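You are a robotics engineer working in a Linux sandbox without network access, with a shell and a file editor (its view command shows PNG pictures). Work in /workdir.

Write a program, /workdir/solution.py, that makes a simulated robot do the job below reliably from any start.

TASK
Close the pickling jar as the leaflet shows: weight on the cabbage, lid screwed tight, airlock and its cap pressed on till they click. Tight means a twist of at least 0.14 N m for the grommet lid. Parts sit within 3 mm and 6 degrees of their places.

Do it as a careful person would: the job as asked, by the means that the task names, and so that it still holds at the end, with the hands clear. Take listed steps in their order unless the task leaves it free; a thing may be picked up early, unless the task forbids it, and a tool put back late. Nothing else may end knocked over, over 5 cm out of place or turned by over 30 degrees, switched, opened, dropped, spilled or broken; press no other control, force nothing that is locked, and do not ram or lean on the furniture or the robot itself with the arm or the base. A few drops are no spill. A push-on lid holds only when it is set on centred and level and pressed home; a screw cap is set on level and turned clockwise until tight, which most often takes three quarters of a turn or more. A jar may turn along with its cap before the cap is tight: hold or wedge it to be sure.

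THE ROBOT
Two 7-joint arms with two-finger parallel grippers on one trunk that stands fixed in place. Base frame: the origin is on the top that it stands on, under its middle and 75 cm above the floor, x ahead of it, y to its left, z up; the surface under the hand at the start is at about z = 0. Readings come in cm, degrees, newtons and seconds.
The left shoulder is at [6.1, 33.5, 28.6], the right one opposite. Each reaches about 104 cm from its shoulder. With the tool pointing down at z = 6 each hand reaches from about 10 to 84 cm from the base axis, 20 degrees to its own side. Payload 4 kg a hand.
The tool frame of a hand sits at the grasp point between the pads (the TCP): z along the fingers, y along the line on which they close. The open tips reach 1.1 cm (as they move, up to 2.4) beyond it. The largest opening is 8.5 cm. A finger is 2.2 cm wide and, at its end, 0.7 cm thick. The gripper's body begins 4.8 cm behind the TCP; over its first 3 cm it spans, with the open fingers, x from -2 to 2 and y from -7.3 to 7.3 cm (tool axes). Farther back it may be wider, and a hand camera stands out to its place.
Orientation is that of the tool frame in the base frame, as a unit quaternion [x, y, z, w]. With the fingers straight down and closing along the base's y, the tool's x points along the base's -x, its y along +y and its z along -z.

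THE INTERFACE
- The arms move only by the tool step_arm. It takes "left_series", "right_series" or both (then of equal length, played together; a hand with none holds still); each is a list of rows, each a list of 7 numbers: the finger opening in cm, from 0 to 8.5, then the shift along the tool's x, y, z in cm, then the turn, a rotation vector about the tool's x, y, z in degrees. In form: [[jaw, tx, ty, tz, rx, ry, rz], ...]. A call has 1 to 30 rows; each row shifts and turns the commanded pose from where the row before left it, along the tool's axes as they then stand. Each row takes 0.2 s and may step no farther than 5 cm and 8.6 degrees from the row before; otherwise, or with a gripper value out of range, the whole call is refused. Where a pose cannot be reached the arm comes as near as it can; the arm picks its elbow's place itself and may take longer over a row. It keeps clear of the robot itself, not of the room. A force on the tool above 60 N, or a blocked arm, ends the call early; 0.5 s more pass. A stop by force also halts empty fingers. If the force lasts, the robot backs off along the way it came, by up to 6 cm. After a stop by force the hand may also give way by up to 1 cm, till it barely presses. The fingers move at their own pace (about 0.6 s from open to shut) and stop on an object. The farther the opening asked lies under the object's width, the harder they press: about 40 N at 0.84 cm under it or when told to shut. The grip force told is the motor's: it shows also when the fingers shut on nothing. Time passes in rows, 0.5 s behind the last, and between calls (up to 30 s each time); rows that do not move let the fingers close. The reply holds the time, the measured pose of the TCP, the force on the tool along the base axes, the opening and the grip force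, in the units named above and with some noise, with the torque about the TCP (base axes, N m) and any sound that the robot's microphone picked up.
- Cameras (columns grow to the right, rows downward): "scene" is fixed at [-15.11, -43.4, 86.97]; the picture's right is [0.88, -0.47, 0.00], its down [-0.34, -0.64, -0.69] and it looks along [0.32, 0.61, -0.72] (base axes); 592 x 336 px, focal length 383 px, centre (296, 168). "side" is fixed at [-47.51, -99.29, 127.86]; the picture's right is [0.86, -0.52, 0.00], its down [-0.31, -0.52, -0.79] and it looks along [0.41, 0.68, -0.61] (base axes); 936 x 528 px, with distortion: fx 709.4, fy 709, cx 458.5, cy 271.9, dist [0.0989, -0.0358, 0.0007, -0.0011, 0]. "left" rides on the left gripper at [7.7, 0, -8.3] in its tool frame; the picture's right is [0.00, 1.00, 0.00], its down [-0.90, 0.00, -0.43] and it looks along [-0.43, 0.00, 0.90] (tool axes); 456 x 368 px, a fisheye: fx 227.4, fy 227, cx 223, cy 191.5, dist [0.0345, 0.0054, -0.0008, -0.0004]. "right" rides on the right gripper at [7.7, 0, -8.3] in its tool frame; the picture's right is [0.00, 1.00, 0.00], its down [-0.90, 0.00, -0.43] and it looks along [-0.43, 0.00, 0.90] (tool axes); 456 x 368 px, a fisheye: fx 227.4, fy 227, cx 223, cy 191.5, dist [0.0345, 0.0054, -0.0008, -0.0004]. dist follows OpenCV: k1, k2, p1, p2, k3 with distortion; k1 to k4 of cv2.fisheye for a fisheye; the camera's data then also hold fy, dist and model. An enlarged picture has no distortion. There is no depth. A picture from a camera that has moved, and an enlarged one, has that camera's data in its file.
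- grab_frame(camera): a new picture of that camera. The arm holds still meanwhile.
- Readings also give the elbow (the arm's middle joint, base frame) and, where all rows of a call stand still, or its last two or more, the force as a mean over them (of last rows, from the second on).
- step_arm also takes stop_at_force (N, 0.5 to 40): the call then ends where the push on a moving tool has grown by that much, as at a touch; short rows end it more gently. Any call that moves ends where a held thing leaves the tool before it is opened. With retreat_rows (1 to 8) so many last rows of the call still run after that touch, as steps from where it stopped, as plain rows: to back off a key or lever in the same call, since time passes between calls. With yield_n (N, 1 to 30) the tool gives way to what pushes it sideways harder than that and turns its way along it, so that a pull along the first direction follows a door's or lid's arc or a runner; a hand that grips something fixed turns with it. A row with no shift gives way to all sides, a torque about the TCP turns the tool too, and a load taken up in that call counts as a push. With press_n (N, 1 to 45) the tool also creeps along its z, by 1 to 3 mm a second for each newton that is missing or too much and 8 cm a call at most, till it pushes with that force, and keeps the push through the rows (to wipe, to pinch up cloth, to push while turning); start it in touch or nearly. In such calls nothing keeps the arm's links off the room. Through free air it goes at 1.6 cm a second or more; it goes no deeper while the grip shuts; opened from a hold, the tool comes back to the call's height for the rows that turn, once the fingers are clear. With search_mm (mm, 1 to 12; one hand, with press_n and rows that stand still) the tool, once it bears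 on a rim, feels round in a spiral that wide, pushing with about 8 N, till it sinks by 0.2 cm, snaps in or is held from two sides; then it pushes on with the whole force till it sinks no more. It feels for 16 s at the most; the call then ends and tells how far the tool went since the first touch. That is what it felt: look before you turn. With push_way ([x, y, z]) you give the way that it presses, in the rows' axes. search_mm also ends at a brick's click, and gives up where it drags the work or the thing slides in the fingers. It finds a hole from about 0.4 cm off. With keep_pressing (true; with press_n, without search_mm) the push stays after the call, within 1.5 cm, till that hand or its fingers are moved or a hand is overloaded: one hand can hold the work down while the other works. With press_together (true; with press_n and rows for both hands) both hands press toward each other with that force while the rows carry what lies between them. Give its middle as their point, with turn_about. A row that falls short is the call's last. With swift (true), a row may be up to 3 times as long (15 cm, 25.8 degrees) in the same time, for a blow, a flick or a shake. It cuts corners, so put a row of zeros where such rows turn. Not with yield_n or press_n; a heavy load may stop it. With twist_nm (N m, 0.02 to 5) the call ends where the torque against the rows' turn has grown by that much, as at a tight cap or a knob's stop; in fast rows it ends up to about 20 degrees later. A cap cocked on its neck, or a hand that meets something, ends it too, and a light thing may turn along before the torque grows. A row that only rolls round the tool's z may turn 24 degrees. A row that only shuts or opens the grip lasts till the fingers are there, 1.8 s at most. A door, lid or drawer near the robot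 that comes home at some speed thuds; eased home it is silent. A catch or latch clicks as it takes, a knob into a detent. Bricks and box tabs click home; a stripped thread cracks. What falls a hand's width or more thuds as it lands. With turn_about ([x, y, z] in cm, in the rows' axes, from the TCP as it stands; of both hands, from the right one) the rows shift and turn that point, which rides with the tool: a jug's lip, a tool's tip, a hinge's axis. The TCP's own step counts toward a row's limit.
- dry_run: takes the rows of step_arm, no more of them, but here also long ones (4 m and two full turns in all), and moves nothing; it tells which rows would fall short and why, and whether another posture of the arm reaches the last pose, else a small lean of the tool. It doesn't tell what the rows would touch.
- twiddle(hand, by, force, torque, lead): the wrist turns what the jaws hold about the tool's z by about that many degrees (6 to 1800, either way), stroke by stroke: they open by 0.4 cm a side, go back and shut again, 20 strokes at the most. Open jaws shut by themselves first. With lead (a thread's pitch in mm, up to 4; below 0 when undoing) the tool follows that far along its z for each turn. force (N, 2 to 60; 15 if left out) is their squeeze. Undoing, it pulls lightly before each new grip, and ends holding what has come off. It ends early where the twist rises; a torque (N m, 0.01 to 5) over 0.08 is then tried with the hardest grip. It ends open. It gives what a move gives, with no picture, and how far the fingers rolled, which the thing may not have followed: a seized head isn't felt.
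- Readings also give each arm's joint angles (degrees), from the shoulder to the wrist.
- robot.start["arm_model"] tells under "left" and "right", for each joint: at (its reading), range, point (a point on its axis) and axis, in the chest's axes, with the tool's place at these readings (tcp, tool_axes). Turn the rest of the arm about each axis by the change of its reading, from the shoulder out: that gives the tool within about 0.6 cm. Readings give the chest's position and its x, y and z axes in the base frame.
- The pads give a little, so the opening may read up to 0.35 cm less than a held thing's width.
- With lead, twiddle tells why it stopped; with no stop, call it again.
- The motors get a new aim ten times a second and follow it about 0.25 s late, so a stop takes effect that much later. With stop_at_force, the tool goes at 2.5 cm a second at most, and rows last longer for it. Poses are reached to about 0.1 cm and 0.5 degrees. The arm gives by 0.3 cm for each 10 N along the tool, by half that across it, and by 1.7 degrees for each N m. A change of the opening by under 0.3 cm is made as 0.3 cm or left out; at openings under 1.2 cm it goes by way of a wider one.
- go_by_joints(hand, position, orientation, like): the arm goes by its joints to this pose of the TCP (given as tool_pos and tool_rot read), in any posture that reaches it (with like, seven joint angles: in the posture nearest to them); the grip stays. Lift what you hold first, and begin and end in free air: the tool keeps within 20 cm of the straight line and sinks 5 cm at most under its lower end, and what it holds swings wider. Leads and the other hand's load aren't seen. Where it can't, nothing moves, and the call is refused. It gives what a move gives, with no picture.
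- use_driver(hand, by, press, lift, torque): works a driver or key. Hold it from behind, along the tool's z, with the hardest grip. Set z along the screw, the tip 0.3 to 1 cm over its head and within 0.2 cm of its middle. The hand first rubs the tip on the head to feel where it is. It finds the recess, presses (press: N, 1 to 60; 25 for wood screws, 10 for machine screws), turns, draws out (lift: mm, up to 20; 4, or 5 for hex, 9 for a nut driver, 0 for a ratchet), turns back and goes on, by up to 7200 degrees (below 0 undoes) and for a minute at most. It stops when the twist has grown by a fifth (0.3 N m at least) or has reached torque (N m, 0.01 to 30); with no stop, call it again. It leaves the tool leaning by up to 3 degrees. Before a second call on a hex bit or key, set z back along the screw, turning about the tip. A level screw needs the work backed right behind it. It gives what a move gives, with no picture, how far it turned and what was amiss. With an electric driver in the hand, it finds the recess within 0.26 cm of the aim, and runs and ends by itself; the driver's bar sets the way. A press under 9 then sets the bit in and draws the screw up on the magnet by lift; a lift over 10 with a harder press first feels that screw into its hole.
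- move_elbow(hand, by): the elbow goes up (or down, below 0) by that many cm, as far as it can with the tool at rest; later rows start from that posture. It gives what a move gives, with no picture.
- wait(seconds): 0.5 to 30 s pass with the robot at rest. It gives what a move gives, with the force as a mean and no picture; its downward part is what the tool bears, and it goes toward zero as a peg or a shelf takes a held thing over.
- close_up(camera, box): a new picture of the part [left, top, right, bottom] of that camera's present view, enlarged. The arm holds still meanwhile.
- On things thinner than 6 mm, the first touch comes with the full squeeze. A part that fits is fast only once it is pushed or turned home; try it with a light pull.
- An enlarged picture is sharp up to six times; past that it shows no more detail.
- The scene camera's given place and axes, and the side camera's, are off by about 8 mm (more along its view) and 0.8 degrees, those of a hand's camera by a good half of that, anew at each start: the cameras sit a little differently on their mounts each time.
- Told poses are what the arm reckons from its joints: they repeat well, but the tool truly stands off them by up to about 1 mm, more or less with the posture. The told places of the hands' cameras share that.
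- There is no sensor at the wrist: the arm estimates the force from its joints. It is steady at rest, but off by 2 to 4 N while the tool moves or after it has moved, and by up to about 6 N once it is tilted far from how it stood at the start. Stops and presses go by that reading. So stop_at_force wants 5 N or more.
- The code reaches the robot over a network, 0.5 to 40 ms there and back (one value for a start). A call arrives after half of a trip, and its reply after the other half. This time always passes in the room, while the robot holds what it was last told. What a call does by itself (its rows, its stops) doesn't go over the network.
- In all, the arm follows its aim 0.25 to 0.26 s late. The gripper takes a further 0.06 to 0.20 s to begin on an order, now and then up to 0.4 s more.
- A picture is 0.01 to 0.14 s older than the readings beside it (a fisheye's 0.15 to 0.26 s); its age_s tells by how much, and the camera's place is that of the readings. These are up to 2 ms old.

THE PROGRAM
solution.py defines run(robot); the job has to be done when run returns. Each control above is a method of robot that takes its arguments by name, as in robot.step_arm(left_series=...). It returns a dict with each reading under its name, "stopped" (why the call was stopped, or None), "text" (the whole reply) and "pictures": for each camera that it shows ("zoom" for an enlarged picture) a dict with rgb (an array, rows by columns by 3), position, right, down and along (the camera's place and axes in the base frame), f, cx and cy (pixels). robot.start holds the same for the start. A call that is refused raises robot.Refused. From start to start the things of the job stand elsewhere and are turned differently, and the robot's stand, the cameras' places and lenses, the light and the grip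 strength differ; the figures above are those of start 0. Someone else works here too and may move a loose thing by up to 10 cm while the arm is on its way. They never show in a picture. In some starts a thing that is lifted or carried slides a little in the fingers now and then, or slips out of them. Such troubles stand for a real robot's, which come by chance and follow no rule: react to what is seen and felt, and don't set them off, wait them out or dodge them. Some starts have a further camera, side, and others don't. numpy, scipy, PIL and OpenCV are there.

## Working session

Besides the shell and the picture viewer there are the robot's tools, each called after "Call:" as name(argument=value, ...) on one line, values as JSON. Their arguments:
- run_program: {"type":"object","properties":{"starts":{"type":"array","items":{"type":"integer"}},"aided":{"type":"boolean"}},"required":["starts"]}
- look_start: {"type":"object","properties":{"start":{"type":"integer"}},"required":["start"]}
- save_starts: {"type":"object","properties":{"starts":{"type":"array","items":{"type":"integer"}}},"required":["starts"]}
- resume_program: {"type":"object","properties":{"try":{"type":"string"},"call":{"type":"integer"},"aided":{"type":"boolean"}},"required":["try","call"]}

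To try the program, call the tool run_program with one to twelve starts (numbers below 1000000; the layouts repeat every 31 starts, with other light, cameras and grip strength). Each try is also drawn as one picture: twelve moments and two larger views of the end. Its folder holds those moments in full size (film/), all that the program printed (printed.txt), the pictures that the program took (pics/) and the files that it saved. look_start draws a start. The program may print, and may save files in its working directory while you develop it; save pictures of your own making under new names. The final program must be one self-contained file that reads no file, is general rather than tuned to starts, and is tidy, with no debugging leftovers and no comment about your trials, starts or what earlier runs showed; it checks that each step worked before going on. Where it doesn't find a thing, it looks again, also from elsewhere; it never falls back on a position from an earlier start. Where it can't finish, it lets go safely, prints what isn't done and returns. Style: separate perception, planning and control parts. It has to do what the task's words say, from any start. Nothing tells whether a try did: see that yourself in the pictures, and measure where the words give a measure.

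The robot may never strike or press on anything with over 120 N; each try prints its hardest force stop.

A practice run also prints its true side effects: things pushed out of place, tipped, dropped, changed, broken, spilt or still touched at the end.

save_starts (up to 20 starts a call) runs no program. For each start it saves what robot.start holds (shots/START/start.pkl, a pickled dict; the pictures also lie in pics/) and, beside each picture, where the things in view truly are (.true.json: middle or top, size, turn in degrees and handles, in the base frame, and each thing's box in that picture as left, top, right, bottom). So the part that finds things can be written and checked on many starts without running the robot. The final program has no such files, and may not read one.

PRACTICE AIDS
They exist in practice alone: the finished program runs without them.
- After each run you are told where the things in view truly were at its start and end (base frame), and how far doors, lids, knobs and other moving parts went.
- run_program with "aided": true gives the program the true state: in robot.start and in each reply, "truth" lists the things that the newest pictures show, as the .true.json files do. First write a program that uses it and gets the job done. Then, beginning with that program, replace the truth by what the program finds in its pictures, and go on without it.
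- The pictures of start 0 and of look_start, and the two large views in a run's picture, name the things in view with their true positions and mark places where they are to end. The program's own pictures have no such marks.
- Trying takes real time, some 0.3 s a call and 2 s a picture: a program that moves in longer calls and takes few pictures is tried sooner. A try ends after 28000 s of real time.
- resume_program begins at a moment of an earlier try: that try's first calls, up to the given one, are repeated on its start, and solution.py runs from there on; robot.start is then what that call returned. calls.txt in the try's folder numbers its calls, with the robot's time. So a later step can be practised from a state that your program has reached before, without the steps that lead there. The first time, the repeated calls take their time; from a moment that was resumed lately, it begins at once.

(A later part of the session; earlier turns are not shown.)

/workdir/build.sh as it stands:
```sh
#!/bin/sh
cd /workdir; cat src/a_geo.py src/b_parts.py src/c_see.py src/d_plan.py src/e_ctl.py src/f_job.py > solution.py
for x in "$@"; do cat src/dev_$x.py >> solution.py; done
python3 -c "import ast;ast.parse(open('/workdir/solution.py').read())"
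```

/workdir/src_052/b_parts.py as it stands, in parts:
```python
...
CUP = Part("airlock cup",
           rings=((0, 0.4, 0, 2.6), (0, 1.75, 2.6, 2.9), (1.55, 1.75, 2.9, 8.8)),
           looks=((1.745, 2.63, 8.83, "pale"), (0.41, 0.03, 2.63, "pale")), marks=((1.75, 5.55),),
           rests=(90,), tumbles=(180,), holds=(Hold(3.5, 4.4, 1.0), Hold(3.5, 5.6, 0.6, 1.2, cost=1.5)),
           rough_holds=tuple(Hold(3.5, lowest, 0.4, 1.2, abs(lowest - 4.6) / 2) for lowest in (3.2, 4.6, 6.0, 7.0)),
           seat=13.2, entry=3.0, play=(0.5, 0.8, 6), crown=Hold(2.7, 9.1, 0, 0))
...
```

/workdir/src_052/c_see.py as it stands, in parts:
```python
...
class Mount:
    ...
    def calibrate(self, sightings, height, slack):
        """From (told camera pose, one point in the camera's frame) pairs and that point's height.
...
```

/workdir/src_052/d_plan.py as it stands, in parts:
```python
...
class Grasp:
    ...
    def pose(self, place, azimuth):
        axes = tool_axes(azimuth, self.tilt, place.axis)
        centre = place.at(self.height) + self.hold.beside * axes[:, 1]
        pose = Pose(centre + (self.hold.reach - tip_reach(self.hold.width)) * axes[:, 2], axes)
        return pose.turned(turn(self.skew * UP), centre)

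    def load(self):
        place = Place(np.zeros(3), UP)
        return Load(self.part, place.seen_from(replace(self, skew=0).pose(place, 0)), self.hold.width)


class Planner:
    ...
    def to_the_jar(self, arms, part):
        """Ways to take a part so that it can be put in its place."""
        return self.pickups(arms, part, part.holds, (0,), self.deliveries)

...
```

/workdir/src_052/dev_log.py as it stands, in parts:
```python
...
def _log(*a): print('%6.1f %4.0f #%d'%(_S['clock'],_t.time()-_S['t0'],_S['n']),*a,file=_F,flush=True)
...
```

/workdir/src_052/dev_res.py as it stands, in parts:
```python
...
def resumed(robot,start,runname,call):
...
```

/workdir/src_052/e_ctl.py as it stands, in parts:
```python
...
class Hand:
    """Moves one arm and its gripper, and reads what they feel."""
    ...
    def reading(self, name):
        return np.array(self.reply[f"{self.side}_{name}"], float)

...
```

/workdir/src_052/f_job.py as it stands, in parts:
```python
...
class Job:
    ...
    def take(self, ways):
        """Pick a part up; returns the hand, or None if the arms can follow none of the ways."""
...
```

```bash
cd /workdir; cp -r src src_052; grep -v "fit see\|move err" runs/052_start110/log.txt | cut -c1-200 | head -150
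```

```text
   0.0    0 #0 STEP prepare
 101.5   95 #45   calib [ 0.18 -0.09 -0.59  0.11 -0.22  0.11] [0.03 0.04 0.04 0.04 0.1 ]
 132.7  137 #60 STEP weight
 132.7  141 #60  pickups weight deliveries 4s [('right', 1.8, -10, 0, 3.0), ('right', 1.8, 10, 0, 4.4), ('right', 1.8, -10, 0, 4.8)]
 148.8  155 #71     step 12 {'stop_at_force': 6.0} [33.14, -55.6, 5.54] F [-0.4, -1.4, -0.8] T 0.01 w 3.76 
 151.7  157 #73 TROUBLE the fingers did not close on the weight
 155.4  164 #75  pickups weight deliveries 3s [('right', 1.8, -10, 0, 2.8), ('right', 1.8, 10, 0, 3.6), ('right', 1.8, -10, 0, 4.0)]
 163.6  174 #83 TROUBLE the weight is not quite where it was seen
 167.1  178 #84  pickups weight deliveries 2s [('right', 1.8, -10, 0, 2.7), ('right', 1.8, 10, 0, 3.5), ('right', 1.8, 15, 0, 3.8)]
 180.6  189 #92     step 13 {'stop_at_force': 6.0} [34.29, -46.24, 5.49] F [-0.3, -1.0, -0.4] T 0.01 w 3.84 
 182.0  191 #93   grip right weight 1.76 [ 34.28 -46.24   5.48]
 185.8  198 #98    fit held weight q1.00 s0.87 [ 29.77 -45.97   7.08] t0.8 err [ 0.16 -0.05 -0.03] true tilt 1 r [-38, 16, 3, 132, -17, 36, -55]
 196.2  215 #106    fit held weight q0.95 s0.84 [ 22.22 -37.93  16.4 ] t0.3 err [ 0.02  0.07 -0.  ] true tilt 0 offjar [0.2 0. ] r [-23, -3, -10, 131, 2, 62, 12]
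 201.1  223 #109     step 16 {'stop_at_force': 6.0} [22.4, -38.1, 14.77] F [-0.4, -0.7, -0.7] T 0.11 w 1.76 
 201.1  223 #109   let go weight off 0.03 [-0.01 -0.11] tilt 0.2
 209.7  232 #118   checked weight [ 0.13 -0.16  0.  ]
 209.7  232 #118 RECENTRE [ 0.13 -0.16  0.  ]
 209.7  232 #118  from_above 0s [('right', -10, 0, 4.1), ('right', -10, 0, 4.3), ('right', 10, 0, 4.4)]
 224.7  244 #129     step 18 {'stop_at_force': 6.0} [22.43, -38.17, 15.41] F [0.0, -0.3, -1.5] T -0.09 w 2.76 
 225.8  246 #130   grip right weight 1.8 [ 22.41 -38.18  15.42]
 226.8  247 #131     step 2 {'stop_at_force': 6.0} [22.53, -38.24, 15.74] F [0.3, 0.6, -2.6] T -0.05 w 1.8 
 227.7  248 #132     step 2 {'stop_at_force': 6.0} [22.35, -38.04, 15.74] F [1.0, 0.9, -2.4] T 0.04 w 1.8 
 228.7  249 #133     step 2 {'stop_at_force': 6.0} [22.31, -38.13, 15.42] F [1.3, 1.3, -1.9] T 0.09 w 1.8 
 228.7  249 #133   let go weight off 0.00 [-0.09  0.05] tilt 0.3
 237.1  258 #142   checked weight [0.05 0.04 0.  ]
 237.1  258 #142 STEP screw_on
 237.1  261 #142  pickups lid deliveries 3s [('right', 4.5, -5, 0, 3.1), ('right', 4.5, -5, 0, 3.3), ('right', 4.5, -5, 0, 3.6)]
 254.7  279 #152     step 12 {'stop_at_force': 6.0} [27.22, -20.76, 5.48] F [0.7, -0.2, -0.9] T 0.1 w 6.53 
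 256.0  280 #153   grip right lid 4.56 [ 27.21 -20.76   5.48]
 258.9  286 #157    fit held lid q0.99 s0.80 [ 26.54 -27.1    3.04] t1.1 err [ 0.06  0.03 -0.06] true tilt 0 r [18, 20, -1, 142, 7, 22, 24]
 268.5  301 #165    fit held lid q0.99 s0.80 [ 22.15 -38.03  16.42] t0.9 err [ 0.02  0.07 -0.08] true tilt 1 offjar [ 0.1 -0.1] r [0, -9, 14, 135, 3, 58, 12]
 272.1  307 #168     step 16 {'stop_at_force': 6.0} [22.34, -38.0, 18.26] F [-2.5, -3.3, 2.1] T -0.04 w 4.56 ['stopped in row 9 (right hand): the force on the tool changed by as much as was asked; the
 273.2  309 #169     step 9 {'stop_at_force': 6.0} [22.34, -38.0, 18.26] F [-0.1, -1.2, 1.1] T 0.08 w 4.56 ['stopped in row 3 (right hand): the force on the tool changed by as much as was asked; the '
 273.2  309 #169   let go lid off 0.53 [-0.14  0.07] tilt 0.3
 283.3  318 #177   checked lid [0. 0. 0.]
 283.3  319 #177  from_above 1s [('right', 0, 150, 2.2), ('right', 0, 150, 2.2), ('right', 0, 150, 2.3)]
 296.4  330 #187     step 12 {'stop_at_force': 6.0} [21.99, -38.04, 18.04] F [-1.2, -0.7, 1.1] T 0.04 w 6.55 
 297.8  332 #188   grip right lid 4.56 [ 22.01 -38.05  18.06]
 299.3  335 #189     step 5 {'press_n': 20} [22.05, -38.06, 17.95] F [-4.7, 1.3, 19.7] T 0.03 w 4.56 
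 305.6  350 #190     step 29 {'press_n': 20, 'twist_nm': 0.45} [22.09, -37.99, 17.6] F [-8.1, -6.2, 20.9] T -0.02 w 4.49 
 308.6  357 #191     step 12 {'press_n': 3} [22.07, -37.98, 17.61] F [-2.4, -3.9, 2.5] T -0.04 w 4.49 
 314.7  363 #193   stroke twist -0.02 lid z 13.74
 315.6  364 #194     step 2 {'stop_at_force': 6.0} [22.04, -38.03, 17.97] F [0.5, -0.9, 0.1] T -0.03 w 6.48 
 316.9  366 #195   grip right lid 4.51 [ 22.04 -38.04  17.97]
 318.5  369 #196     step 5 {'press_n': 20} [22.08, -38.02, 17.82] F [-3.5, 0.5, 19.1] T -0.12 w 4.44 
 326.8  388 #197     step 29 {'press_n': 20, 'twist_nm': 0.45} [22.11, -38.01, 17.67] F [-1.9, 3.3, 20.7] T 0.1 w 4.44 
 329.8  393 #198     step 12 {'press_n': 3} [22.09, -38.01, 17.67] F [1.9, 2.0, 2.9] T 0.1 w 4.44 
 336.3  399 #200   stroke twist 0.02 lid z 13.58
 337.2  399 #201     step 2 {'stop_at_force': 6.0} [22.03, -37.99, 17.76] F [-0.7, -0.5, 0.3] T 0.0 w 6.48 
 338.6  401 #202   grip right lid 4.51 [ 22.08 -38.05  17.75]
 340.1  403 #203     step 5 {'press_n': 20} [22.1, -38.05, 17.7] F [-4.9, 0.4, 19.8] T -0.2 w 4.51 
 350.1  423 #204     step 29 {'press_n': 20, 'twist_nm': 0.45} [22.11, -38.04, 17.37] F [-2.9, -1.3, 21.5] T 0.02 w 4.49 
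 353.0  428 #205     step 12 {'press_n': 3} [22.1, -38.04, 17.38] F [2.1, -2.8, 1.0] T 0.0 w 4.49 
 358.7  432 #207   stroke twist -0.14 lid z 13.42
 359.8  433 #208     step 3 {'stop_at_force': 6.0} [22.12, -37.97, 17.61] F [-1.7, -1.4, -1.1] T -0.02 w 6.48 
 361.1  435 #209   grip right lid 4.56 [ 22.14 -37.97  17.62]
 362.7  438 #210     step 5 {'press_n': 20} [22.15, -37.97, 17.55] F [-5.9, -0.2, 19.4] T 0.07 w 4.56 
 368.2  449 #211     step 29 {'press_n': 20, 'twist_nm': 0.45} [22.2, -38.07, 17.2] F [0.7, 0.0, 1.0] T -0.16 w 4.6 ['stopped in row 23 (right hand): the torque grew by the amount asked; the commanded
 369.6  451 #212     step 4 {'press_n': 20} [22.22, -38.11, 17.13] F [-5.6, 0.8, 21.2] T 0.52 w 4.6 
 372.5  457 #213     step 12 {'press_n': 3} [22.21, -38.09, 17.13] F [-0.9, 0.5, 1.0] T 0.29 w 4.6 
 373.7  459 #214   stroke twist 0.61 lid z 13.32
 384.1  467 #221   checked lid [0. 0. 0.]
 384.1  467 #221 STEP airlock cup
 384.1  471 #221  pickups airlock cup deliveries 4s [('left', 3.5, 90, 0, 7.1), ('right', 3.5, 99, 0, 10.5), ('right', 3.5, 99, 0, 10.8)]
 438.9  517 #251   calib [-0.1  -0.32 -0.17  0.02  0.28 -0.51] [0.01 0.01 0.01 0.01 0.01]
 454.9  530 #259 TROUBLE the airlock cup is not quite where it was seen
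 458.0  536 #260  pickups airlock cup deliveries 3s [('left', 3.5, 81, 0, 6.7), ('left', 3.5, 73, 0, 7.0), ('right', 3.5, 99, 0, 9.6)]
 471.4  547 #268     step 13 {'stop_at_force': 6.0} [18.84, -12.59, 4.14] F [-0.5, 0.3, -0.9] T 0.08 w 5.52 
 473.3  549 #269   grip left airlock cup 3.36 [ 18.84 -12.6    4.14]
 477.8  556 #274    fit held airlock cup q0.99 s0.83 [ 24.85 -17.25   8.72] t89.3 err [-0.04 -0.08  0.08] true tilt 90 l [74, 55, -2, 58, 6, 76, 23]
 477.8  557 #274   viewpoint lid 0.0s None
 490.2  573 #280     swing with load True
 493.9  579 #285    fit held airlock cup q1.00 s0.88 [ 22.03 -37.9   18.78] t0.4 err [ 0.04 -0.03  0.08] true tilt 1 offjar [0. 0.] l [74, 43, 0, 114, 7, -57, -3]
 500.4  589 #288     step 25 {'stop_at_force': 6.0} [21.82, -36.75, 20.43] F [1.9, 2.6, 0.5] T -0.17 w 3.36 ['stopped in row 24 (left hand): the force on the tool changed by as much as was asked; the 
 501.8  591 #289     step 6 {'stop_at_force': 6.0} [21.85, -36.78, 20.45] F [1.6, 1.8, 1.1] T -0.17 w 3.36 ['stopped in row 5 (left hand): the force on the tool changed by as much as was asked; the c'
 503.6  594 #290     step 6 {'press_n': 12} [21.85, -36.77, 20.4] F [1.5, 5.6, 12.1] T -0.18 w 3.36 
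 505.3  597 #291     step 6 {'press_n': 18} [21.85, -36.77, 20.39] F [1.2, 8.1, 17.7] T -0.2 w 3.36 
 507.1  601 #292     step 6 {'press_n': 24} [21.85, -36.78, 20.25] F [-0.1, 11.1, 23.4] T -0.07 w 3.36 ['heard: snap']
 507.1  601 #292   let go airlock cup off 0.02 [ 0.03 -0.22] tilt 1.3
 510.0  606 #293     step 12 {'press_n': 3} [21.86, -36.8, 20.28] F [1.2, 2.5, 2.8] T -0.2 w 3.36 
 522.6  617 #302   checked airlock cup [-0.01  0.    0.  ]
 522.6  617 #302 STEP float bell
 522.6  621 #302  pickups float bell deliveries 4s [('right', 0.8, -27, 0, 5.3), ('right', 0.8, -27, 0, 5.3), ('right', 0.8, -27, 0, 5.3)]
 553.7  643 #313     step 13 {'stop_at_force': 6.0} [17.13, -25.11, 7.73] F [-1.7, -0.8, -0.1] T -0.11 w 2.35 
 555.0  645 #314   grip right float bell 0.76 [ 17.12 -25.1    7.74]
 558.2  650 #318    fit held float bell q1.00 s0.88 [ 26.42 -27.26   2.89] t7.6 err [ 0.09  0.06 -0.13] true tilt 1 r [25, 30, 4, 121, 3, 55, 7]
 568.6  663 #326    fit held float bell q1.00 s0.87 [ 22.21 -37.95  25.09] t0.4 err [ 0.1  -0.14 -0.11] true tilt 8 offjar [0.1 0.2] r [-1, -13, 32, 117, -8, 86, -47]
 573.3  669 #329     step 15 {'stop_at_force': 6.0} [22.26, -38.4, 26.03] F [-0.2, -2.1, -0.8] T -0.04 w 0.76 
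 573.3  669 #329   let go float bell off 1.05 [ 0.06 -0.01] tilt 0.2
 583.9  679 #338   checked float bell [0.11 0.17 0.  ]
 583.9  679 #338 RECENTRE [0.11 0.17 0.  ]
 583.9  679 #338  from_above 0s [('right', -45, 0, 12.9), ('right', -45, 0, 12.9), ('right', 45, 0, 13.4)]
 603.6  693 #348     step 26 {'stop_at_force': 6.0} [22.79, -38.67, 25.55] F [0.5, -1.0, -0.6] T -0.34 w 2.48 ['stopped in row 26 (right hand): the force on the tool changed by as much as was asked; t
 604.9  695 #349     step 4 {'stop_at_force': 6.0} [22.81, -38.67, 25.54] F [0.2, -1.4, -0.5] T -0.33 w 2.48 ['stopped in row 4 (right hand): the force on the tool changed by as much as was asked; the
 606.9  697 #351     step 2 {'stop_at_force': 6.0} [22.73, -38.73, 25.21] F [-1.4, -1.8, -1.7] T -0.42 w 1.27 
 608.1  698 #352   grip right float bell 0.76 [ 22.73 -38.73  25.21]
 609.0  700 #353     step 2 {'stop_at_force': 6.0} [22.84, -38.71, 25.46] F [-2.2, -2.2, -2.7] T -0.43 w 0.76 
 609.8  701 #354     step 1 {'stop_at_force': 6.0} [22.76, -38.61, 25.57] F [-1.0, -1.8, -2.5] T -0.43 w 0.76 
 610.7  702 #355     step 2 {'stop_at_force': 6.0} [22.86, -38.81, 25.19] F [-0.8, -1.3, -0.4] T -0.33 w 0.76 
 610.7  702 #355   let go float bell off -0.08 [-0.   -0.11] tilt 0.6
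 623.1  712 #364   checked float bell [0.14 0.02 0.  ]
 623.1  712 #364 STEP vent cap
 623.1  717 #364  pickups vent cap deliveries 4s [('right', 4.3, 20, 0, 4.2), ('right', 4.3, 27, 0, 4.3), ('right', 4.3, -20, 0, 4.5)]
 637.0  727 #371 TROUBLE the vent cap is not quite where it was seen
 639.5  734 #372  pickups vent cap deliveries 6s [('right', 4.3, 20, 0, 3.8), ('right', 4.3, 27, 0, 4.2), ('right', 4.3, -20, 0, 4.4)]
 653.9  744 #380     step 13 {'stop_at_force': 6.0} [10.73, -56.8, 3.59] F [0.0, -0.6, 0.7] T -0.09 w 6.28 
 655.3  746 #381   grip right vent cap 4.28 [ 10.73 -56.8    3.59]
 660.0  753 #386    fit held vent cap q0.94 s0.79 [ 22.06 -50.16   6.78] t26.4 err [ 0.11 -0.14 -0.12] true tilt 23 r [-61, 16, -3, 140, -14, 28, -128]
 670.1  768 #394    fit held vent cap q1.00 s0.92 [ 22.15 -37.92  25.07] t4.2 err [ 0.11  0.03 -0.23] true tilt 4 offjar [0.1 0.1] r [-33, -2, -38, 118, 12, 83, -149]
 674.5  775 #397     step 13 {'stop_at_force': 6.0} [22.43, -37.62, 25.2] F [-1.0, -0.8, 0.6] T 0.08 w 4.28 ['stopped in row 12 (right hand): the force on the tool changed by as much as was asked; the
 675.7  778 #398     step 5 {'stop_at_force': 6.0} [22.43, -37.61, 25.19] F [-1.5, -1.0, 0.9] T 0.06 w 4.28 ['stopped in row 4 (right hand): the force on the tool changed by as much as was asked; the 
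 677.5  781 #399     step 6 {'press_n': 12} [22.43, -37.61, 25.17] F [-1.1, -0.6, 11.6] T 0.03 w 4.28 
 679.2  785 #400     step 6 {'press_n': 18} [22.46, -37.6, 25.06] F [-2.5, -2.1, 19.9] T 0.11 w 4.28 ['heard: snap']
 679.2  785 #400   let go vent cap off -0.22 [0.01 0.02] tilt 0.5
 682.1  791 #401     step 12 {'press_n': 3} [22.43, -37.61, 25.08] F [-0.1, -2.1, 2.7] T 0.14 w 4.28 
 698.2  804 #410   checked vent cap [-0.04  0.    0.  ]
 698.2  804 #410 STEP leave
 698.2  804 #410 END
```

```bash
cd /workdir; sed -n 220,306p runs/052_start110/calls.txt | cut -c1-230; cat src/dev_log.py | head -80
```

```text
220 384.1 s wait
221 384.1 s close_up
222 388.7 s step_arm
223 391.6 s go_by_joints
224 405.3 s go_by_joints
225 405.4 s dry_run
226 406.9 s step_arm
227 407.9 s wait
228 408.0 s close_up
229 409.9 s step_arm
230 413.8 s go_by_joints
231 413.8 s dry_run
232 414.5 s step_arm
233 415.6 s wait
234 415.6 s close_up
235 422.7 s go_by_joints
236 422.7 s dry_run
237 424.3 s step_arm
238 425.3 s wait
239 425.4 s close_up
240 427.2 s step_arm
241 429.9 s go_by_joints
242 430.0 s dry_run
243 430.9 s step_arm
244 432.0 s wait
245 432.0 s close_up
246 433.1 s step_arm
247 436.7 s go_by_joints
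248 436.8 s dry_run
249 437.9 s step_arm
250 438.9 s wait
251 439.0 s close_up
252 440.2 s step_arm
253 441.6 s step_arm
254 442.4 s step_arm
255 451.2 s go_by_joints
256 451.3 s dry_run
257 453.8 s step_arm
258 454.9 s wait
259 454.9 s close_up
260 458.0 s step_arm
261 461.7 s go_by_joints
262 461.7 s dry_run
263 464.1 s step_arm
264 465.2 s wait
265 465.2 s close_up
266 467.5 s step_arm
267 468.3 s step_arm
268 471.4 s step_arm
269 473.3 s step_arm
270 474.0 s step_arm
271 475.1 s step_arm
272 476.7 s step_arm
273 477.8 s wait
274 477.8 s close_up
275 478.8 s dry_run
276 481.3 s step_arm
277 482.3 s wait
278 482.4 s close_up
279 484.0 s step_arm
280 490.2 s go_by_joints
281 490.2 s dry_run
282 492.2 s step_arm
283 492.9 s step_arm
284 493.9 s wait
285 494.0 s close_up
286 494.2 s close_up
287 495.1 s step_arm
288 500.4 s step_arm
289 501.8 s step_arm
290 503.6 s step_arm
291 505.3 s step_arm
292 507.1 s step_arm
293 510.0 s step_arm
294 511.1 s step_arm
295 512.5 s step_arm
296 514.2 s step_arm
297 520.2 s go_by_joints
298 520.2 s dry_run
299 521.6 s step_arm
300 522.6 s wait
301 522.7 s close_up
302 522.9 s close_up
303 527.2 s step_arm
304 536.5 s go_by_joints
305 537.8 s step_arm
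306 544.2 s go_by_joints

# ---- dev logging (never in the final file)
import time as _t, pickle as _pk
np.set_printoptions(precision=2,suppress=True,linewidth=200)
_N={JAR:'pickling jar',WEIGHT:'pickle weight',LID:'grommet lid',CUP:'airlock cup',BELL:'float bell',CAP:'vent cap'}
_F=open('log.txt','w');_T={};_S={'n':0,'clock':0,'t0':_t.time()}
def _log(*a): print('%6.1f %4.0f #%d'%(_S['clock'],_t.time()-_S['t0'],_S['n']),*a,file=_F,flush=True)
class _R:
    def __init__(s,r): s.r=r;s.start=r.start;s.Refused=r.Refused;_T.update({t['name']:t for t in r.start.get('truth',[])})
    def __getattr__(s,n):
        def call(**k):
            _S['n']+=1
            try: a=getattr(s.r,n)(**k)
            except s.Refused as e: _log('  REFUSED',n,str(e)[:200]);raise
            _S['clock']=a.get('clock',_S['clock'])
            for t in a.get('truth',[]) or []:
                o=_T.get(t['name'])
                if o and t['name'] in _N.values() and n in('close_up','grab_frame') and norm(np.subtract(o['centre'],t['centre']))>1 and max(o['centre'][2],t['centre'][2])<9: _log('  TRUTH MOVED',t['name'],o['centre'],t['centre'])
                _T[t['name']]=t
            ex=[l[:90] for l in a['text'].splitlines() if l.startswith(('heard','stopped','the '))]
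            if n=='step_arm' and (ex or len(k)>1):
                h='left' if 'left_series' in k else 'right'
                _log('    step',len(k[h+'_series']),{x:y for x,y in k.items() if 'series' not in x and x!='push_way'},a[h+'_tool_pos'],'F',a[h+'_wrist_force'],'T',a[h+'_torque'][2],'w',a[h+'_gripper_width'],ex or '')
            elif ex or (n=='dry_run' and any('short' in x and a[x] for x in a)): _log('    ',n,ex or a['text'][:300])
            return a
        return call
_K=[]
def _fitlog(tag,eye,part,f):
    t=_T.get(_N[part]);e=''
    if t: e='err %s true tilt %s'%(part.middle(f.place)-t['centre'],t.get('tilt'))+(' offjar %s'%(np.subtract(t['centre'],_T[_N[JAR]]['centre'])[:2]) if t['centre'][2]>10 else '')
    _log('   fit',tag,part.name,'q%.2f s%.2f'%(f.quality,f.score),f.place.foot,'t%.1f'%f.place.tilt,e,eye.hand.side[0],eye.hand.arm.joints.round().astype(int).tolist())
    if f.view is not None:
        ed=visible_edges(part,f.place,f.view.camera.origin,eye.fitter(f.view,part).covered);im=f.view.rgb[...,::-1].astype(np.uint8).copy()
        for p,tt in zip(f.view.project(ed.points),ed.tints): cv2.circle(im,(int(p[0]*16),int(p[1]*16)),16,(255,0,0) if tt=='shade' else (0,255,0),-1,cv2.LINE_AA,4)
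        h=eye.hand;v=f.view
        _K.append(dict(n=_S['n'],tag=tag,part=part.name,rgb=cv2.imencode('.png',v.rgb.astype(np.uint8))[1],told=(v.told.origin,v.told.axes),focal=v.focal,centre=v.centre,error=v.mount.error.copy(),known=v.mount.known,pose=(h.pose.origin,h.pose.axes),width=h.width,side=h.side,joints=h.arm.joints,
          load=h.load and (h.load.part.name,h.load.place.foot,h.load.place.axis,h.load.width),places={p.name:(q.foot,q.axis) for p,q in eye.bench.places.items()},board=(eye.bench.board.origin,eye.bench.board.axes),fit=(f.place.foot,f.place.axis,f.quality),truth=t,all={k:(x['centre'],x.get('tilt')) for k,x in _T.items() if k in _N.values()},seated=[p.name for p in _S['job'].seated]))
        cv2.imwrite('fit%03d_%s_%s.jpg'%(_S['n'],tag,part.name.split()[-1]),im)
def _wrap(c,n,after=None,before=None):
    f=getattr(c,n)
    def g(s,*a,**k):
        if before: before(s,*a,**k)
        t=_t.time();r=f(s,*a,**k)
        if after: after(s,r,_t.time()-t,*a,**k)
        return r
    setattr(c,n,g)
_wrap(Eye,'measure',lambda s,r,t,part,*a,**k:_fitlog('see',s,part,r))
_wrap(Eye,'held',lambda s,r,t:_fitlog('held',s,s.hand.load.part,r))
_wrap(Mount,'calibrate',lambda s,r,t,*a:_log('  calib',s.error,r))
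_wrap(Planner,'pickups',lambda s,r,t,arms,p,h,k,on,*a:_log(' pickups',p.name,getattr(on,'__name__','turn over'),'%.0fs'%t,[(ro.arm.side,g.hold.width,g.tilt,g.skew,round(float(ro.cost),1)) for g,ro in r]))
_wrap(Planner,'from_above',lambda s,r,t,*a,**k:_log(' from_above','%.0fs'%t,[(ro.arm.side,g.tilt,g.sweep,round(float(ro.cost),1)) for g,ro in r]))
_wrap(Planner,'viewpoint',lambda s,r,t,arm,p,*a,**k:_log('  viewpoint',p.name,'%.1fs'%t,r and round(r.cost,1)) if r is None or t>3 else 0)
_wrap(Planner,'rakes',lambda s,r,t,*a:_log(' rakes','%.0fs'%t,[(ro.arm.side,w,ro.poses[1].origin,ro.poses[2].origin,round(float(ro.cost),1)) for w,ro in r]))
_wrap(Job,'centre',before=lambda s,p:_log('RECENTRE',s.off_centre(p)))
_wrap(Job,'press_home',before=lambda s,p:_log('PRESS_HOME'))
_wrap(Job,'check',lambda s,r,t,h,p:_log('  checked',p.name,s.off_centre(p)))
_wrap(Hand,'enter',lambda s,r,t,ro:0 if r else _log('  enter failed',ro.poses[0].origin))
_wrap(Hand,'grip',lambda s,r,t,l:_log('  grip',s.side,l.part.name,s.width,s.pose.origin))
_wrap(Job,'stroke',lambda s,r,t,*a:_log('  stroke twist %.2f lid z %.2f'%(r,s.bench.places[LID].foot[2])))
_wrap(Job,'let_go',before=lambda s,h,*a,**k:_log('  let go',h.load.part.name,'off %.2f'%s.standing_off(h),(h.load_place.foot-s.places[JAR].foot)[:2],'tilt %.1f'%h.load_place.tilt))
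_wrap(Job,'attempt',before=lambda s,st,r:_log('STEP',getattr(st,'__name__',None) or st.args[0].name))
_wrap(Job,'do',before=lambda s:_S.update(job=s))
_wrap(Hand,'move',lambda s,r,t,*g,**k:_log('    move err',s.pose.origin-g[-1].origin) if s.load or norm(s.pose.origin-g[-1].origin)>.2 else 0)
_wrap(Hand,'swing',lambda s,r,t,*g:_log('    swing with load',r) if s.load else 0)
_init=Trouble.__init__
def _ti(s,*a): _log('TROUBLE',*a);_init(s,*a)
Trouble.__init__=_ti
_run=run
def run(robot):
    try: _run(_R(robot));_log('END')
    except Exception:
        import traceback;_log('CRASH',traceback.format_exc())
    finally: _pk.dump(_K,open('fits.pkl','wb'))
```

View /workdir/runs/052_start110/film.png

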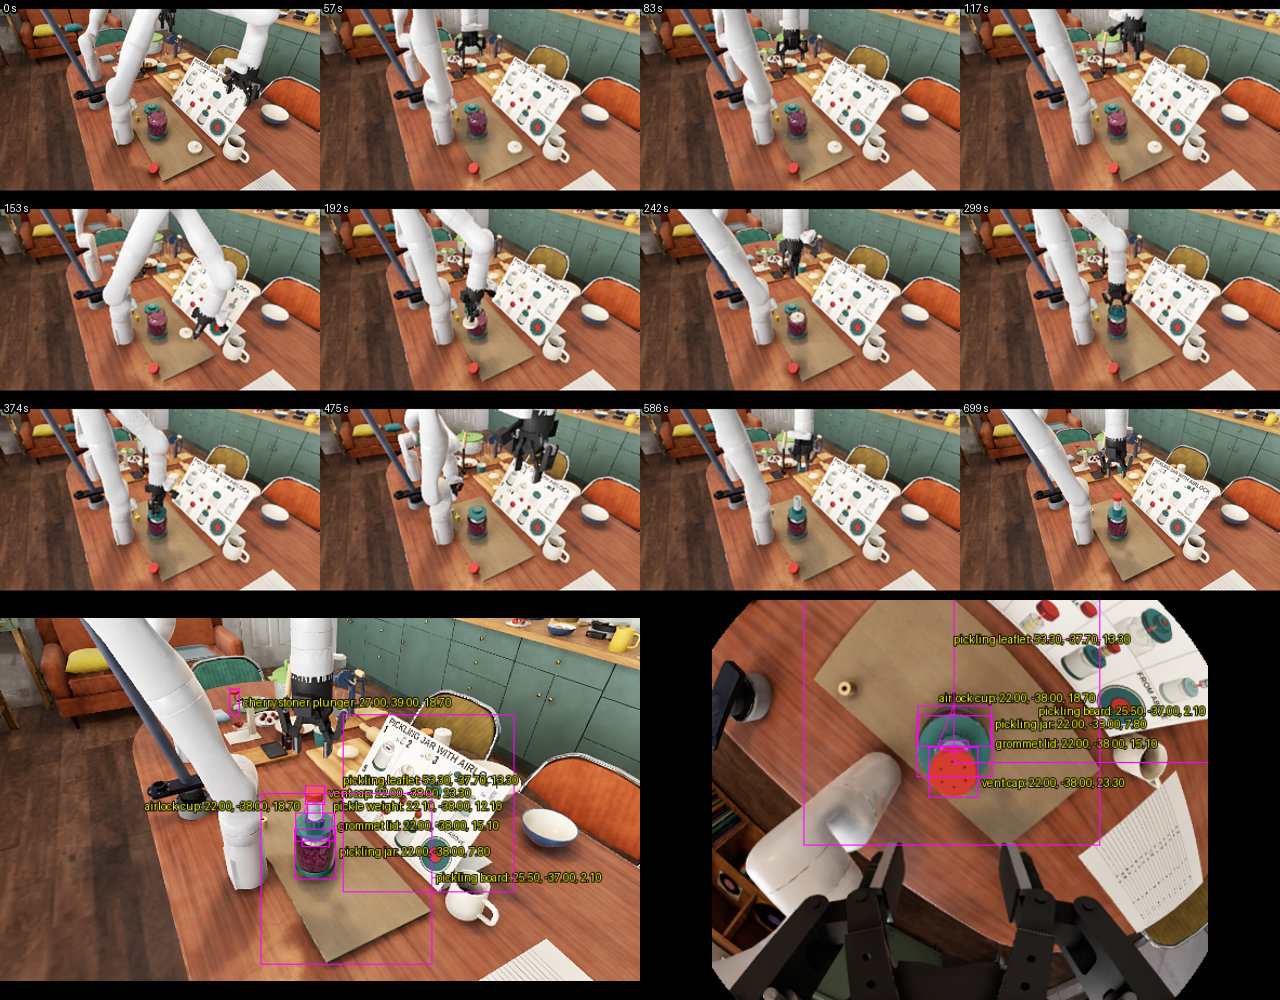

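```bash
cd /workdir; cat > solution.py <<'EOF'
def run(robot):
    s=robot.start
    print({k:s[k] for k in s if k.startswith(('left_tool_pos','left_joint','right_tool_pos','clock','left_elbow'))})
EOF
head -12 runs/052_start110/calls.txt
```

```text
1 0.8 s step_arm
2 14.1 s go_by_joints
3 15.5 s step_arm
4 30.3 s go_by_joints
5 31.4 s wait
6 31.4 s grab_frame
7 49.3 s go_by_joints
8 50.3 s wait
9 50.4 s grab_frame
10 50.5 s close_up
11 50.8 s close_up
12 51.1 s close_up
```

Call:
resume_program(try="052_start110", call=225)

```text
start 110: the program ran to its end; ended at 405 s after 0 calls; force stops 0; side effects: none; picture: runs/053_start110/film.png
truly, at the start (base frame, cm): pickling jar middle [22.0, -38.0, 7.8], turned -90.0 degrees; pickle weight middle [32.9, -55.3, 2.9], turned 179.0 degrees; float bell middle [16.2, -25.7, 3.7], turned -18.0 degrees; grommet lid middle [27.0, -21.0, 2.9], turned -18.0 degrees; airlock cup middle [19.1, -11.1, 2.8], turned 88.0 degrees; vent cap middle [11.0, -56.5, 1.8], turned 108.0 degrees; bean jug middle [47.0, -67.1, 4.3], turned -90.0 degrees; nutcracker lever middle [40.8, 20.0, 19.6], turned to -95.0 degrees (shut -95.0, open 0.0); pickling leaflet middle [53.3, -37.7, 13.3], turned -87.0 degrees; masa ball middle [50.1, -10.1, 3.3]; pastry dough middle [57.0, 4.0, 3.3]; butter churn crank middle [72.0, 23.1, 23.7], turned to -0.0 degrees (shut 0.0, open 360.0); masa ball middle [59.1, -11.1, 3.3]; pastry board middle [57.0, 0.0, 0.8], turned 180.0 degrees; pickling board middle [25.5, -37.0, 2.1], turned -90.0 degrees; scrap cup middle [55.0, 19.5, 3.0], turned 180.0 degrees
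truly, at the end (base frame, cm): pickling jar middle [22.0, -37.9, 7.8], turned -90.0 degrees; pickle weight middle [22.1, -37.9, 12.1], turned -72.0 degrees; float bell middle [16.2, -25.7, 3.7], turned -18.0 degrees; grommet lid middle [22.0, -37.9, 15.1], turned 112.0 degrees; airlock cup middle [19.1, -11.1, 2.8], turned 89.0 degrees; vent cap middle [11.0, -56.5, 1.8], turned 108.0 degrees; pickling board middle [25.5, -37.0, 2.1], turned -90.0 degrees; pickling leaflet middle [53.3, -37.7, 13.3], turned -87.0 degrees
truly, parts that move: nutcracker lever turns from -95 (shut) to 0 (open) degrees: -95 at the start, -95 to -95 on the way, -95 at the end; butter churn crank turns from 0 (shut) to 360 (open) degrees: -0 at the start, -0 to -0 on the way, -0 at the end; cherry stoner plunger slides from 0 (shut) to 34 (open) mm: -0 at the start, -0 to -0 on the way, -0 at the end
{'clock': 405.4, 'left_tool_pos': [25.29, -31.34, 34.52], 'left_joint angles': [77.1, 46.6, -3.7, 30.8, 13.6, 91.9, 134.6], 'left_elbow': [13.3, 3.31, 57.49], 'right_tool_pos': [22.09, -65.97, 50.0]}
```

Call:
resume_program(try="052_start110", call=303)

```text
start 110: the program ran to its end; ended at 527 s after 0 calls; force stops 0; side effects: none; picture: runs/054_start110/film.png
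truly, at the start (base frame, cm): pickling jar middle [22.0, -38.0, 7.8], turned -90.0 degrees; pickle weight middle [32.9, -55.3, 2.9], turned 179.0 degrees; float bell middle [16.2, -25.7, 3.7], turned -18.0 degrees; grommet lid middle [27.0, -21.0, 2.9], turned -18.0 degrees; airlock cup middle [19.1, -11.1, 2.8], turned 88.0 degrees; vent cap middle [11.0, -56.5, 1.8], turned 108.0 degrees; bean jug middle [47.0, -67.1, 4.3], turned -90.0 degrees; nutcracker lever middle [40.8, 20.0, 19.6], turned to -95.0 degrees (shut -95.0, open 0.0); pickling leaflet middle [53.3, -37.7, 13.3], turned -87.0 degrees; masa ball middle [50.1, -10.1, 3.3]; pastry dough middle [57.0, 4.0, 3.3]; butter churn crank middle [72.0, 23.1, 23.7], turned to -0.0 degrees (shut 0.0, open 360.0); masa ball middle [59.1, -11.1, 3.3]; pastry board middle [57.0, 0.0, 0.8], turned 180.0 degrees; pickling board middle [25.5, -37.0, 2.1], turned -90.0 degrees; scrap cup middle [55.0, 19.5, 3.0], turned 180.0 degrees
truly, at the end (base frame, cm): pickling jar middle [22.0, -38.0, 7.8], turned -90.0 degrees; pickle weight middle [22.1, -38.0, 12.1], turned -72.0 degrees; float bell middle [16.2, -25.7, 3.7], turned -18.0 degrees; grommet lid middle [22.0, -38.0, 15.1], turned 112.0 degrees; airlock cup middle [22.0, -38.0, 18.7], turned 99.0 degrees; vent cap middle [11.0, -56.5, 1.8], turned 108.0 degrees; pickling board middle [25.5, -37.0, 2.1], turned -90.0 degrees
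truly, parts that move: nutcracker lever turns from -95 (shut) to 0 (open) degrees: -95 at the start, -95 to -94.2 on the way, -94.2 at the end; butter churn crank turns from 0 (shut) to 360 (open) degrees: -0 at the start, -0 to -0 on the way, -0 at the end
{'clock': 527.2, 'left_tool_pos': [21.89, -25.55, 43.54], 'left_joint angles': [70.4, 28.4, -2.5, 48.6, -4.7, 84.1, 17.1], 'left_elbow': [13.2, 14.31, 65.59], 'right_tool_pos': [22.09, -65.97, 50.01]}
```

```bash
cd /workdir; ./build.sh log; grep " l \[" runs/052_start110/log.txt | cut -c1-200; ls shots | head -30; python3 - <<'EOF'
import json,glob
for f in glob.glob('shots/17/pics/*true.json')[:4]:
    d=json.load(open(f))
    d=d if isinstance(d,list) else d.get('things',d)
    for t in d:
        if 'nutcr' in str(t) or 'stoner' in str(t) or 'churn' in str(t): print(f[-25:],t)
EOF
```

```text
 407.9  489 #228    fit see lid q0.99 s0.75 [ 22.29 -38.12  13.28] t0.0 err [ 0.29 -0.22 -0.02] true tilt 0 offjar [0. 0.] l [77, 47, -2, 46, 12, 77, 132]
 415.6  496 #234    fit see lid q1.00 s0.74 [ 22.13 -37.86  13.22] t0.0 err [ 0.13  0.04 -0.08] true tilt 0 offjar [0. 0.] l [79, 30, 1, 58, 4, 94, 74]
 425.3  504 #239    fit see lid q1.00 s0.72 [ 21.56 -37.81  13.21] t0.1 err [-0.44  0.09 -0.09] true tilt 0 offjar [0. 0.] l [75, 42, 1, 59, -1, 80, -42]
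 432.0  511 #245    fit see lid q1.00 s0.80 [ 21.57 -37.97  13.09] t0.1 err [-0.43 -0.07 -0.21] true tilt 0 offjar [0. 0.] l [87, 44, 2, 38, 13, 96, -81]
 438.9  517 #251    fit see lid q0.99 s0.76 [ 22.04 -38.32  13.41] t0.1 err [ 0.03 -0.42  0.11] true tilt 0 offjar [0. 0.] l [67, 40, -2, 60, -25, 54, -131]
 454.9  530 #259    fit see airlock cup q1.00 s0.92 [19.83 -6.77  2.59] t89.8 err [-0.01 -0.01 -0.2 ] true tilt 90 l [70, 31, -2, 103, 1, 47, 27]
 465.2  543 #265    fit see airlock cup q1.00 s0.82 [19.83 -6.83  2.86] t90.2 err [-0.01 -0.07  0.04] true tilt 90 l [72, 33, -3, 95, 6, 60, 21]
 477.8  556 #274    fit held airlock cup q0.99 s0.83 [ 24.85 -17.25   8.72] t89.3 err [-0.04 -0.08  0.08] true tilt 90 l [74, 55, -2, 58, 6, 76, 23]
 482.3  563 #278    fit see lid q1.00 s0.77 [ 22.02 -37.96  13.3 ] t0.0 err [ 0.02 -0.06 -0.  ] true tilt 0 offjar [0. 0.] l [68, 30, -5, 80, -5, 52, 21]
 493.9  579 #285    fit held airlock cup q1.00 s0.88 [ 22.03 -37.9   18.78] t0.4 err [ 0.04 -0.03  0.08] true tilt 1 offjar [0. 0.] l [74, 43, 0, 114, 7, -57, -3]
 493.9  581 #286    fit see lid q1.00 s0.68 [ 22.   -37.97  13.31] t0.0 err [ 0.   -0.07  0.01] true tilt 0 offjar [0. 0.] l [74, 43, 0, 114, 7, -57, -3]
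 522.6  616 #301    fit see lid q1.00 s0.78 [ 22.   -38.02  13.29] t0.2 err [ 0.   -0.01 -0.01] true tilt 0 offjar [0. 0.] l [70, 28, -2, 74, -6, 58, 20]
 522.6  617 #302    fit see airlock cup q1.00 s0.88 [ 22.   -38.03  14.33] t0.1 err [-0.01 -0.02  0.03] true tilt 0 offjar [0. 0.] l [70, 28, -2, 74, -6, 58, 20]
0
1
10
11
12
13
14
15
16
17
18
19
2
3
4
45
47
5
6
65
67
7
73
74
76
77
78
79
8
80
7/pics/000_side.true.json {'name': 'nutcracker lever', 'centre': [40.8, 20.0, 19.6], 'handles': [[42.2, 20.0, 28.8]], 'moves': 'turns', 'axis': [0.0, -1.0, 0.0], 'pivot': [39.3, 20.0, 5.7], 'now': -95.0, 'shut_open': [-95.0, 0.0], 'box': [451, 103, 472, 192]}
7/pics/000_side.true.json {'name': 'butter churn crank', 'centre': [72.0, 23.1, 23.7], 'handles': [[72.0, 22.0, 24.5]], 'moves': 'turns', 'axis': [0.0, 1.0, 0.0], 'pivot': [72.0, 28.0, 19.0], 'now': -0.0, 'shut_open': [0.0, 360.0], 'box': [549, 111, 561, 130]}
/pics/000_scene.true.json {'name': 'nutcracker lever', 'centre': [40.8, 20.0, 19.6], 'handles': [[42.2, 20.0, 28.8]], 'moves': 'turns', 'axis': [0.0, -1.0, 0.0], 'pivot': [39.3, 20.0, 5.7], 'now': -95.0, 'shut_open': [-95.0, 0.0], 'box': [283, 0, 300, 79]}
/pics/000_scene.true.json {'name': 'butter churn crank', 'centre': [72.0, 23.1, 23.7], 'handles': [[72.0, 22.0, 24.5]], 'moves': 'turns', 'axis': [0.0, 1.0, 0.0], 'pivot': [72.0, 28.0, 19.0], 'now': -0.0, 'shut_open': [0.0, 360.0], 'box': [367, 7, 374, 23]}
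/pics/000_right.true.json {'name': 'nutcracker lever', 'centre': [40.8, 20.0, 19.6], 'handles': [[42.2, 20.0, 28.8]], 'moves': 'turns', 'axis': [0.0, -1.0, 0.0], 'pivot': [39.3, 20.0, 5.7], 'now': -95.0, 'shut_open': [-95.0, 0.0]}
/pics/000_right.true.json {'name': 'butter churn crank', 'centre': [72.0, 23.1, 23.7], 'handles': [[72.0, 22.0, 24.5]], 'moves': 'turns', 'axis': [0.0, 1.0, 0.0], 'pivot': [72.0, 28.0, 19.0], 'now': -0.0, 'shut_open': [0.0, 360.0]}
7/pics/000_left.true.json {'name': 'nutcracker lever', 'centre': [40.8, 20.0, 19.6], 'handles': [[42.2, 20.0, 28.8]], 'moves': 'turns', 'axis': [0.0, -1.0, 0.0], 'pivot': [39.3, 20.0, 5.7], 'now': -95.0, 'shut_open': [-95.0, 0.0], 'box': [381, 27, 485, 102]}
7/pics/000_left.true.json {'name': 'butter churn crank', 'centre': [72.0, 23.1, 23.7], 'handles': [[72.0, 22.0, 24.5]], 'moves': 'turns', 'axis': [0.0, 1.0, 0.0], 'pivot': [72.0, 28.0, 19.0], 'now': -0.0, 'shut_open': [0.0, 360.0], 'box': [405, 270, 440, 320]}
```

```bash
cd /workdir; cat > /tmp/triv.py <<'EOF'
def run(robot):
    s=robot.start
    print({k:s[k] for k in s if k.startswith(('left_tool_pos','left_joint','right_tool_pos','clock','left_elbow'))})
EOF
cp /tmp/triv.py solution.py
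```

```text
(no output)
```

Call:
resume_program(try="052_start110", call=259)

```text
start 110: the program ran to its end; ended at 455 s after 0 calls; force stops 0; side effects: none; picture: runs/055_start110/film.png
truly, at the start (base frame, cm): pickling jar middle [22.0, -38.0, 7.8], turned -90.0 degrees; pickle weight middle [32.9, -55.3, 2.9], turned 179.0 degrees; float bell middle [16.2, -25.7, 3.7], turned -18.0 degrees; grommet lid middle [27.0, -21.0, 2.9], turned -18.0 degrees; airlock cup middle [19.1, -11.1, 2.8], turned 88.0 degrees; vent cap middle [11.0, -56.5, 1.8], turned 108.0 degrees; bean jug middle [47.0, -67.1, 4.3], turned -90.0 degrees; nutcracker lever middle [40.8, 20.0, 19.6], turned to -95.0 degrees (shut -95.0, open 0.0); pickling leaflet middle [53.3, -37.7, 13.3], turned -87.0 degrees; masa ball middle [50.1, -10.1, 3.3]; pastry dough middle [57.0, 4.0, 3.3]; butter churn crank middle [72.0, 23.1, 23.7], turned to -0.0 degrees (shut 0.0, open 360.0); masa ball middle [59.1, -11.1, 3.3]; pastry board middle [57.0, 0.0, 0.8], turned 180.0 degrees; pickling board middle [25.5, -37.0, 2.1], turned -90.0 degrees; scrap cup middle [55.0, 19.5, 3.0], turned 180.0 degrees
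truly, at the end (base frame, cm): pickling jar middle [22.0, -37.9, 7.8], turned -90.0 degrees; pickle weight middle [22.1, -37.9, 12.1], turned -72.0 degrees; float bell middle [16.2, -25.7, 3.7], turned -18.0 degrees; grommet lid middle [22.0, -37.9, 15.1], turned 112.0 degrees; airlock cup middle [19.1, -11.1, 2.8], turned 89.0 degrees; vent cap middle [11.0, -56.5, 1.8], turned 108.0 degrees; pickling board middle [25.5, -37.0, 2.1], turned -90.0 degrees; masa ball middle [50.1, -10.1, 3.3]; nutcracker middle [28.6, 19.9, 3.4], turned -90.0 degrees; nutcracker lever middle [40.6, 19.8, 19.6], turned to -94.2 degrees (shut -95.0, open 0.0); pastry board middle [57.0, 0.0, 0.8], turned 180.0 degrees; masa ball middle [59.1, -11.1, 3.3]; pastry dough middle [57.0, 4.0, 3.3]; pickling leaflet middle [53.3, -37.7, 13.3], turned -87.0 degrees
truly, parts that move: nutcracker lever turns from -95 (shut) to 0 (open) degrees: -95 at the start, -95 to -94.2 on the way, -94.2 at the end; butter churn crank turns from 0 (shut) to 360 (open) degrees: -0 at the start, -0 to -0 on the way, -0 at the end
{'clock': 454.9, 'left_tool_pos': [19.58, -9.29, 12.32], 'left_joint angles': [70.5, 30.7, -2.1, 102.6, 1.4, 46.6, 26.7], 'left_elbow': [13.7, 13.01, 64.8], 'right_tool_pos': [22.1, -65.96, 49.99]}
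```

```bash
cd /workdir; ls runs/052_start110 | grep -v "^fit" ; ls runs/052_start110/film runs/052_start110/pics | head -40; ls runs/052_start110/pics | tail -5; cat runs/052_start110/pics/$(ls runs/052_start110/pics | grep json | tail -1)
```

```text
calls.txt
film
film.png
log.txt
pics
printed.txt
solution.py
runs/052_start110/film:
00_0s.png
01_57s.png
02_83s.png
03_117s.png
04_153s.png
05_192s.png
06_242s.png
07_299s.png
08_374s.png
09_475s.png
10_586s.png
11_699s.png

runs/052_start110/pics:
000_left.json
000_left.png
000_right.json
000_right.png
000_scene.json
000_scene.png
000_side.json
000_side.png
008_right.json
008_right.png
012_right.json
012_right.png
013_zoom.json
013_zoom.png
014_zoom.json
014_zoom.png
015_zoom.json
015_zoom.png
016_zoom.json
016_zoom.png
017_zoom.json
017_zoom.png
018_zoom.json
018_zoom.png
019_zoom.json
437_zoom.png
452_zoom.json
452_zoom.png
453_zoom.json
453_zoom.png
{"position": [26.59, -33.44, 44.55], "right": [0.707, -0.7073, 0.0015], "down": [-0.6373, -0.636, 0.4352], "along": [-0.3068, -0.3086, -0.9004], "f": 1022.4, "cx": 237.7, "cy": 398.1, "age_s": 0.232}
```

```bash
cd /workdir; mkdir -p shots/110; ls shots/17 shots/79 | head; cat > src/dev_x5.py <<'EOF'

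def _run(robot):
    J=resumed(robot.r,110,'052_start110',225)
    J.right.parked=True;J.left.parked=False
    f=Hand.call
    def g(s,control,**k):
        r=f(s,control,**k)
        if 'seconds' not in k:
            a=robot.r.grab_frame(camera='side')
            _log('CALL',[x for x in k][:2],s.pose.origin,s.arm.joints.round().astype(int).tolist(),'like',np.round(k.get('like',[])).astype(int).tolist(),'elbow',s.reading('elbow'),[(t['centre'],t['now']) for t in a.get('truth',[]) if 'lever' in t['name']])
        return r
    Hand.call=g
    J.calibrate(J.left)
    try: J.take(J.planner.to_the_jar(J.arms,CUP))
    except Trouble: pass
EOF
./build.sh log res x5
```

```text
shots/17:
pics
start.pkl

shots/79:
pics
start.pkl
```

Call:
save_starts(starts=[110])

```text
shots/110: start.pkl, pics/000_scene.true.json, pics/000_right.true.json, pics/000_left.true.json, pics/000_side.true.json
```

Call:
resume_program(try="052_start110", call=225, aided=true)

```text
start 110: the program ran to its end; ended at 460 s after 54 calls; force stops 0; side effects: none; picture: runs/057_start110/film.png
truly, at the start (base frame, cm): pickling jar middle [22.0, -38.0, 7.8], turned -90.0 degrees; pickle weight middle [32.9, -55.3, 2.9], turned 179.0 degrees; float bell middle [16.2, -25.7, 3.7], turned -18.0 degrees; grommet lid middle [27.0, -21.0, 2.9], turned -18.0 degrees; airlock cup middle [19.1, -11.1, 2.8], turned 88.0 degrees; vent cap middle [11.0, -56.5, 1.8], turned 108.0 degrees; bean jug middle [47.0, -67.1, 4.3], turned -90.0 degrees; nutcracker lever middle [40.8, 20.0, 19.6], turned to -95.0 degrees (shut -95.0, open 0.0); pickling leaflet middle [53.3, -37.7, 13.3], turned -87.0 degrees; masa ball middle [50.1, -10.1, 3.3]; pastry dough middle [57.0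, 4.0, 3.3]; butter churn crank middle [72.0, 23.1, 23.7], turned to -0.0 degrees (shut 0.0, open 360.0); masa ball middle [59.1, -11.1, 3.3]; pastry board middle [57.0, 0.0, 0.8], turned 180.0 degrees; pickling board middle [25.5, -37.0, 2.1], turned -90.0 degrees; scrap cup middle [55.0, 19.5, 3.0], turned 180.0 degrees
truly, at the end (base frame, cm): pickling jar middle [22.0, -37.9, 7.8], turned -90.0 degrees; pickle weight middle [22.1, -37.9, 12.1], turned -72.0 degrees; float bell middle [16.2, -25.7, 3.7], turned -18.0 degrees; grommet lid middle [22.0, -37.9, 15.1], turned 112.0 degrees; airlock cup middle [19.1, -11.1, 2.8], turned 89.0 degrees; vent cap middle [11.0, -56.5, 1.8], turned 108.0 degrees; pickling board middle [25.5, -37.0, 2.1], turned -90.0 degrees; masa ball middle [50.1, -10.1, 3.3]; nutcracker middle [28.6, 19.9, 3.4], turned -90.0 degrees; nutcracker lever middle [40.6, 19.8, 19.6], turned to -94.2 degrees (shut -95.0, open 0.0); pastry board middle [57.0, 0.0, 0.8], turned 180.0 degrees; masa ball middle [59.1, -11.1, 3.3]; pastry dough middle [57.0, 4.0, 3.3]; pickling leaflet middle [53.3, -37.7, 13.3], turned -87.0 degrees
truly, parts that move: nutcracker lever turns from -95 (shut) to 0 (open) degrees: -95 at the start, -95 to -94.2 on the way, -94.2 at the end; butter churn crank turns from 0 (shut) to 360 (open) degrees: -0 at the start, -0 to -0 on the way, -0 at the end
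```

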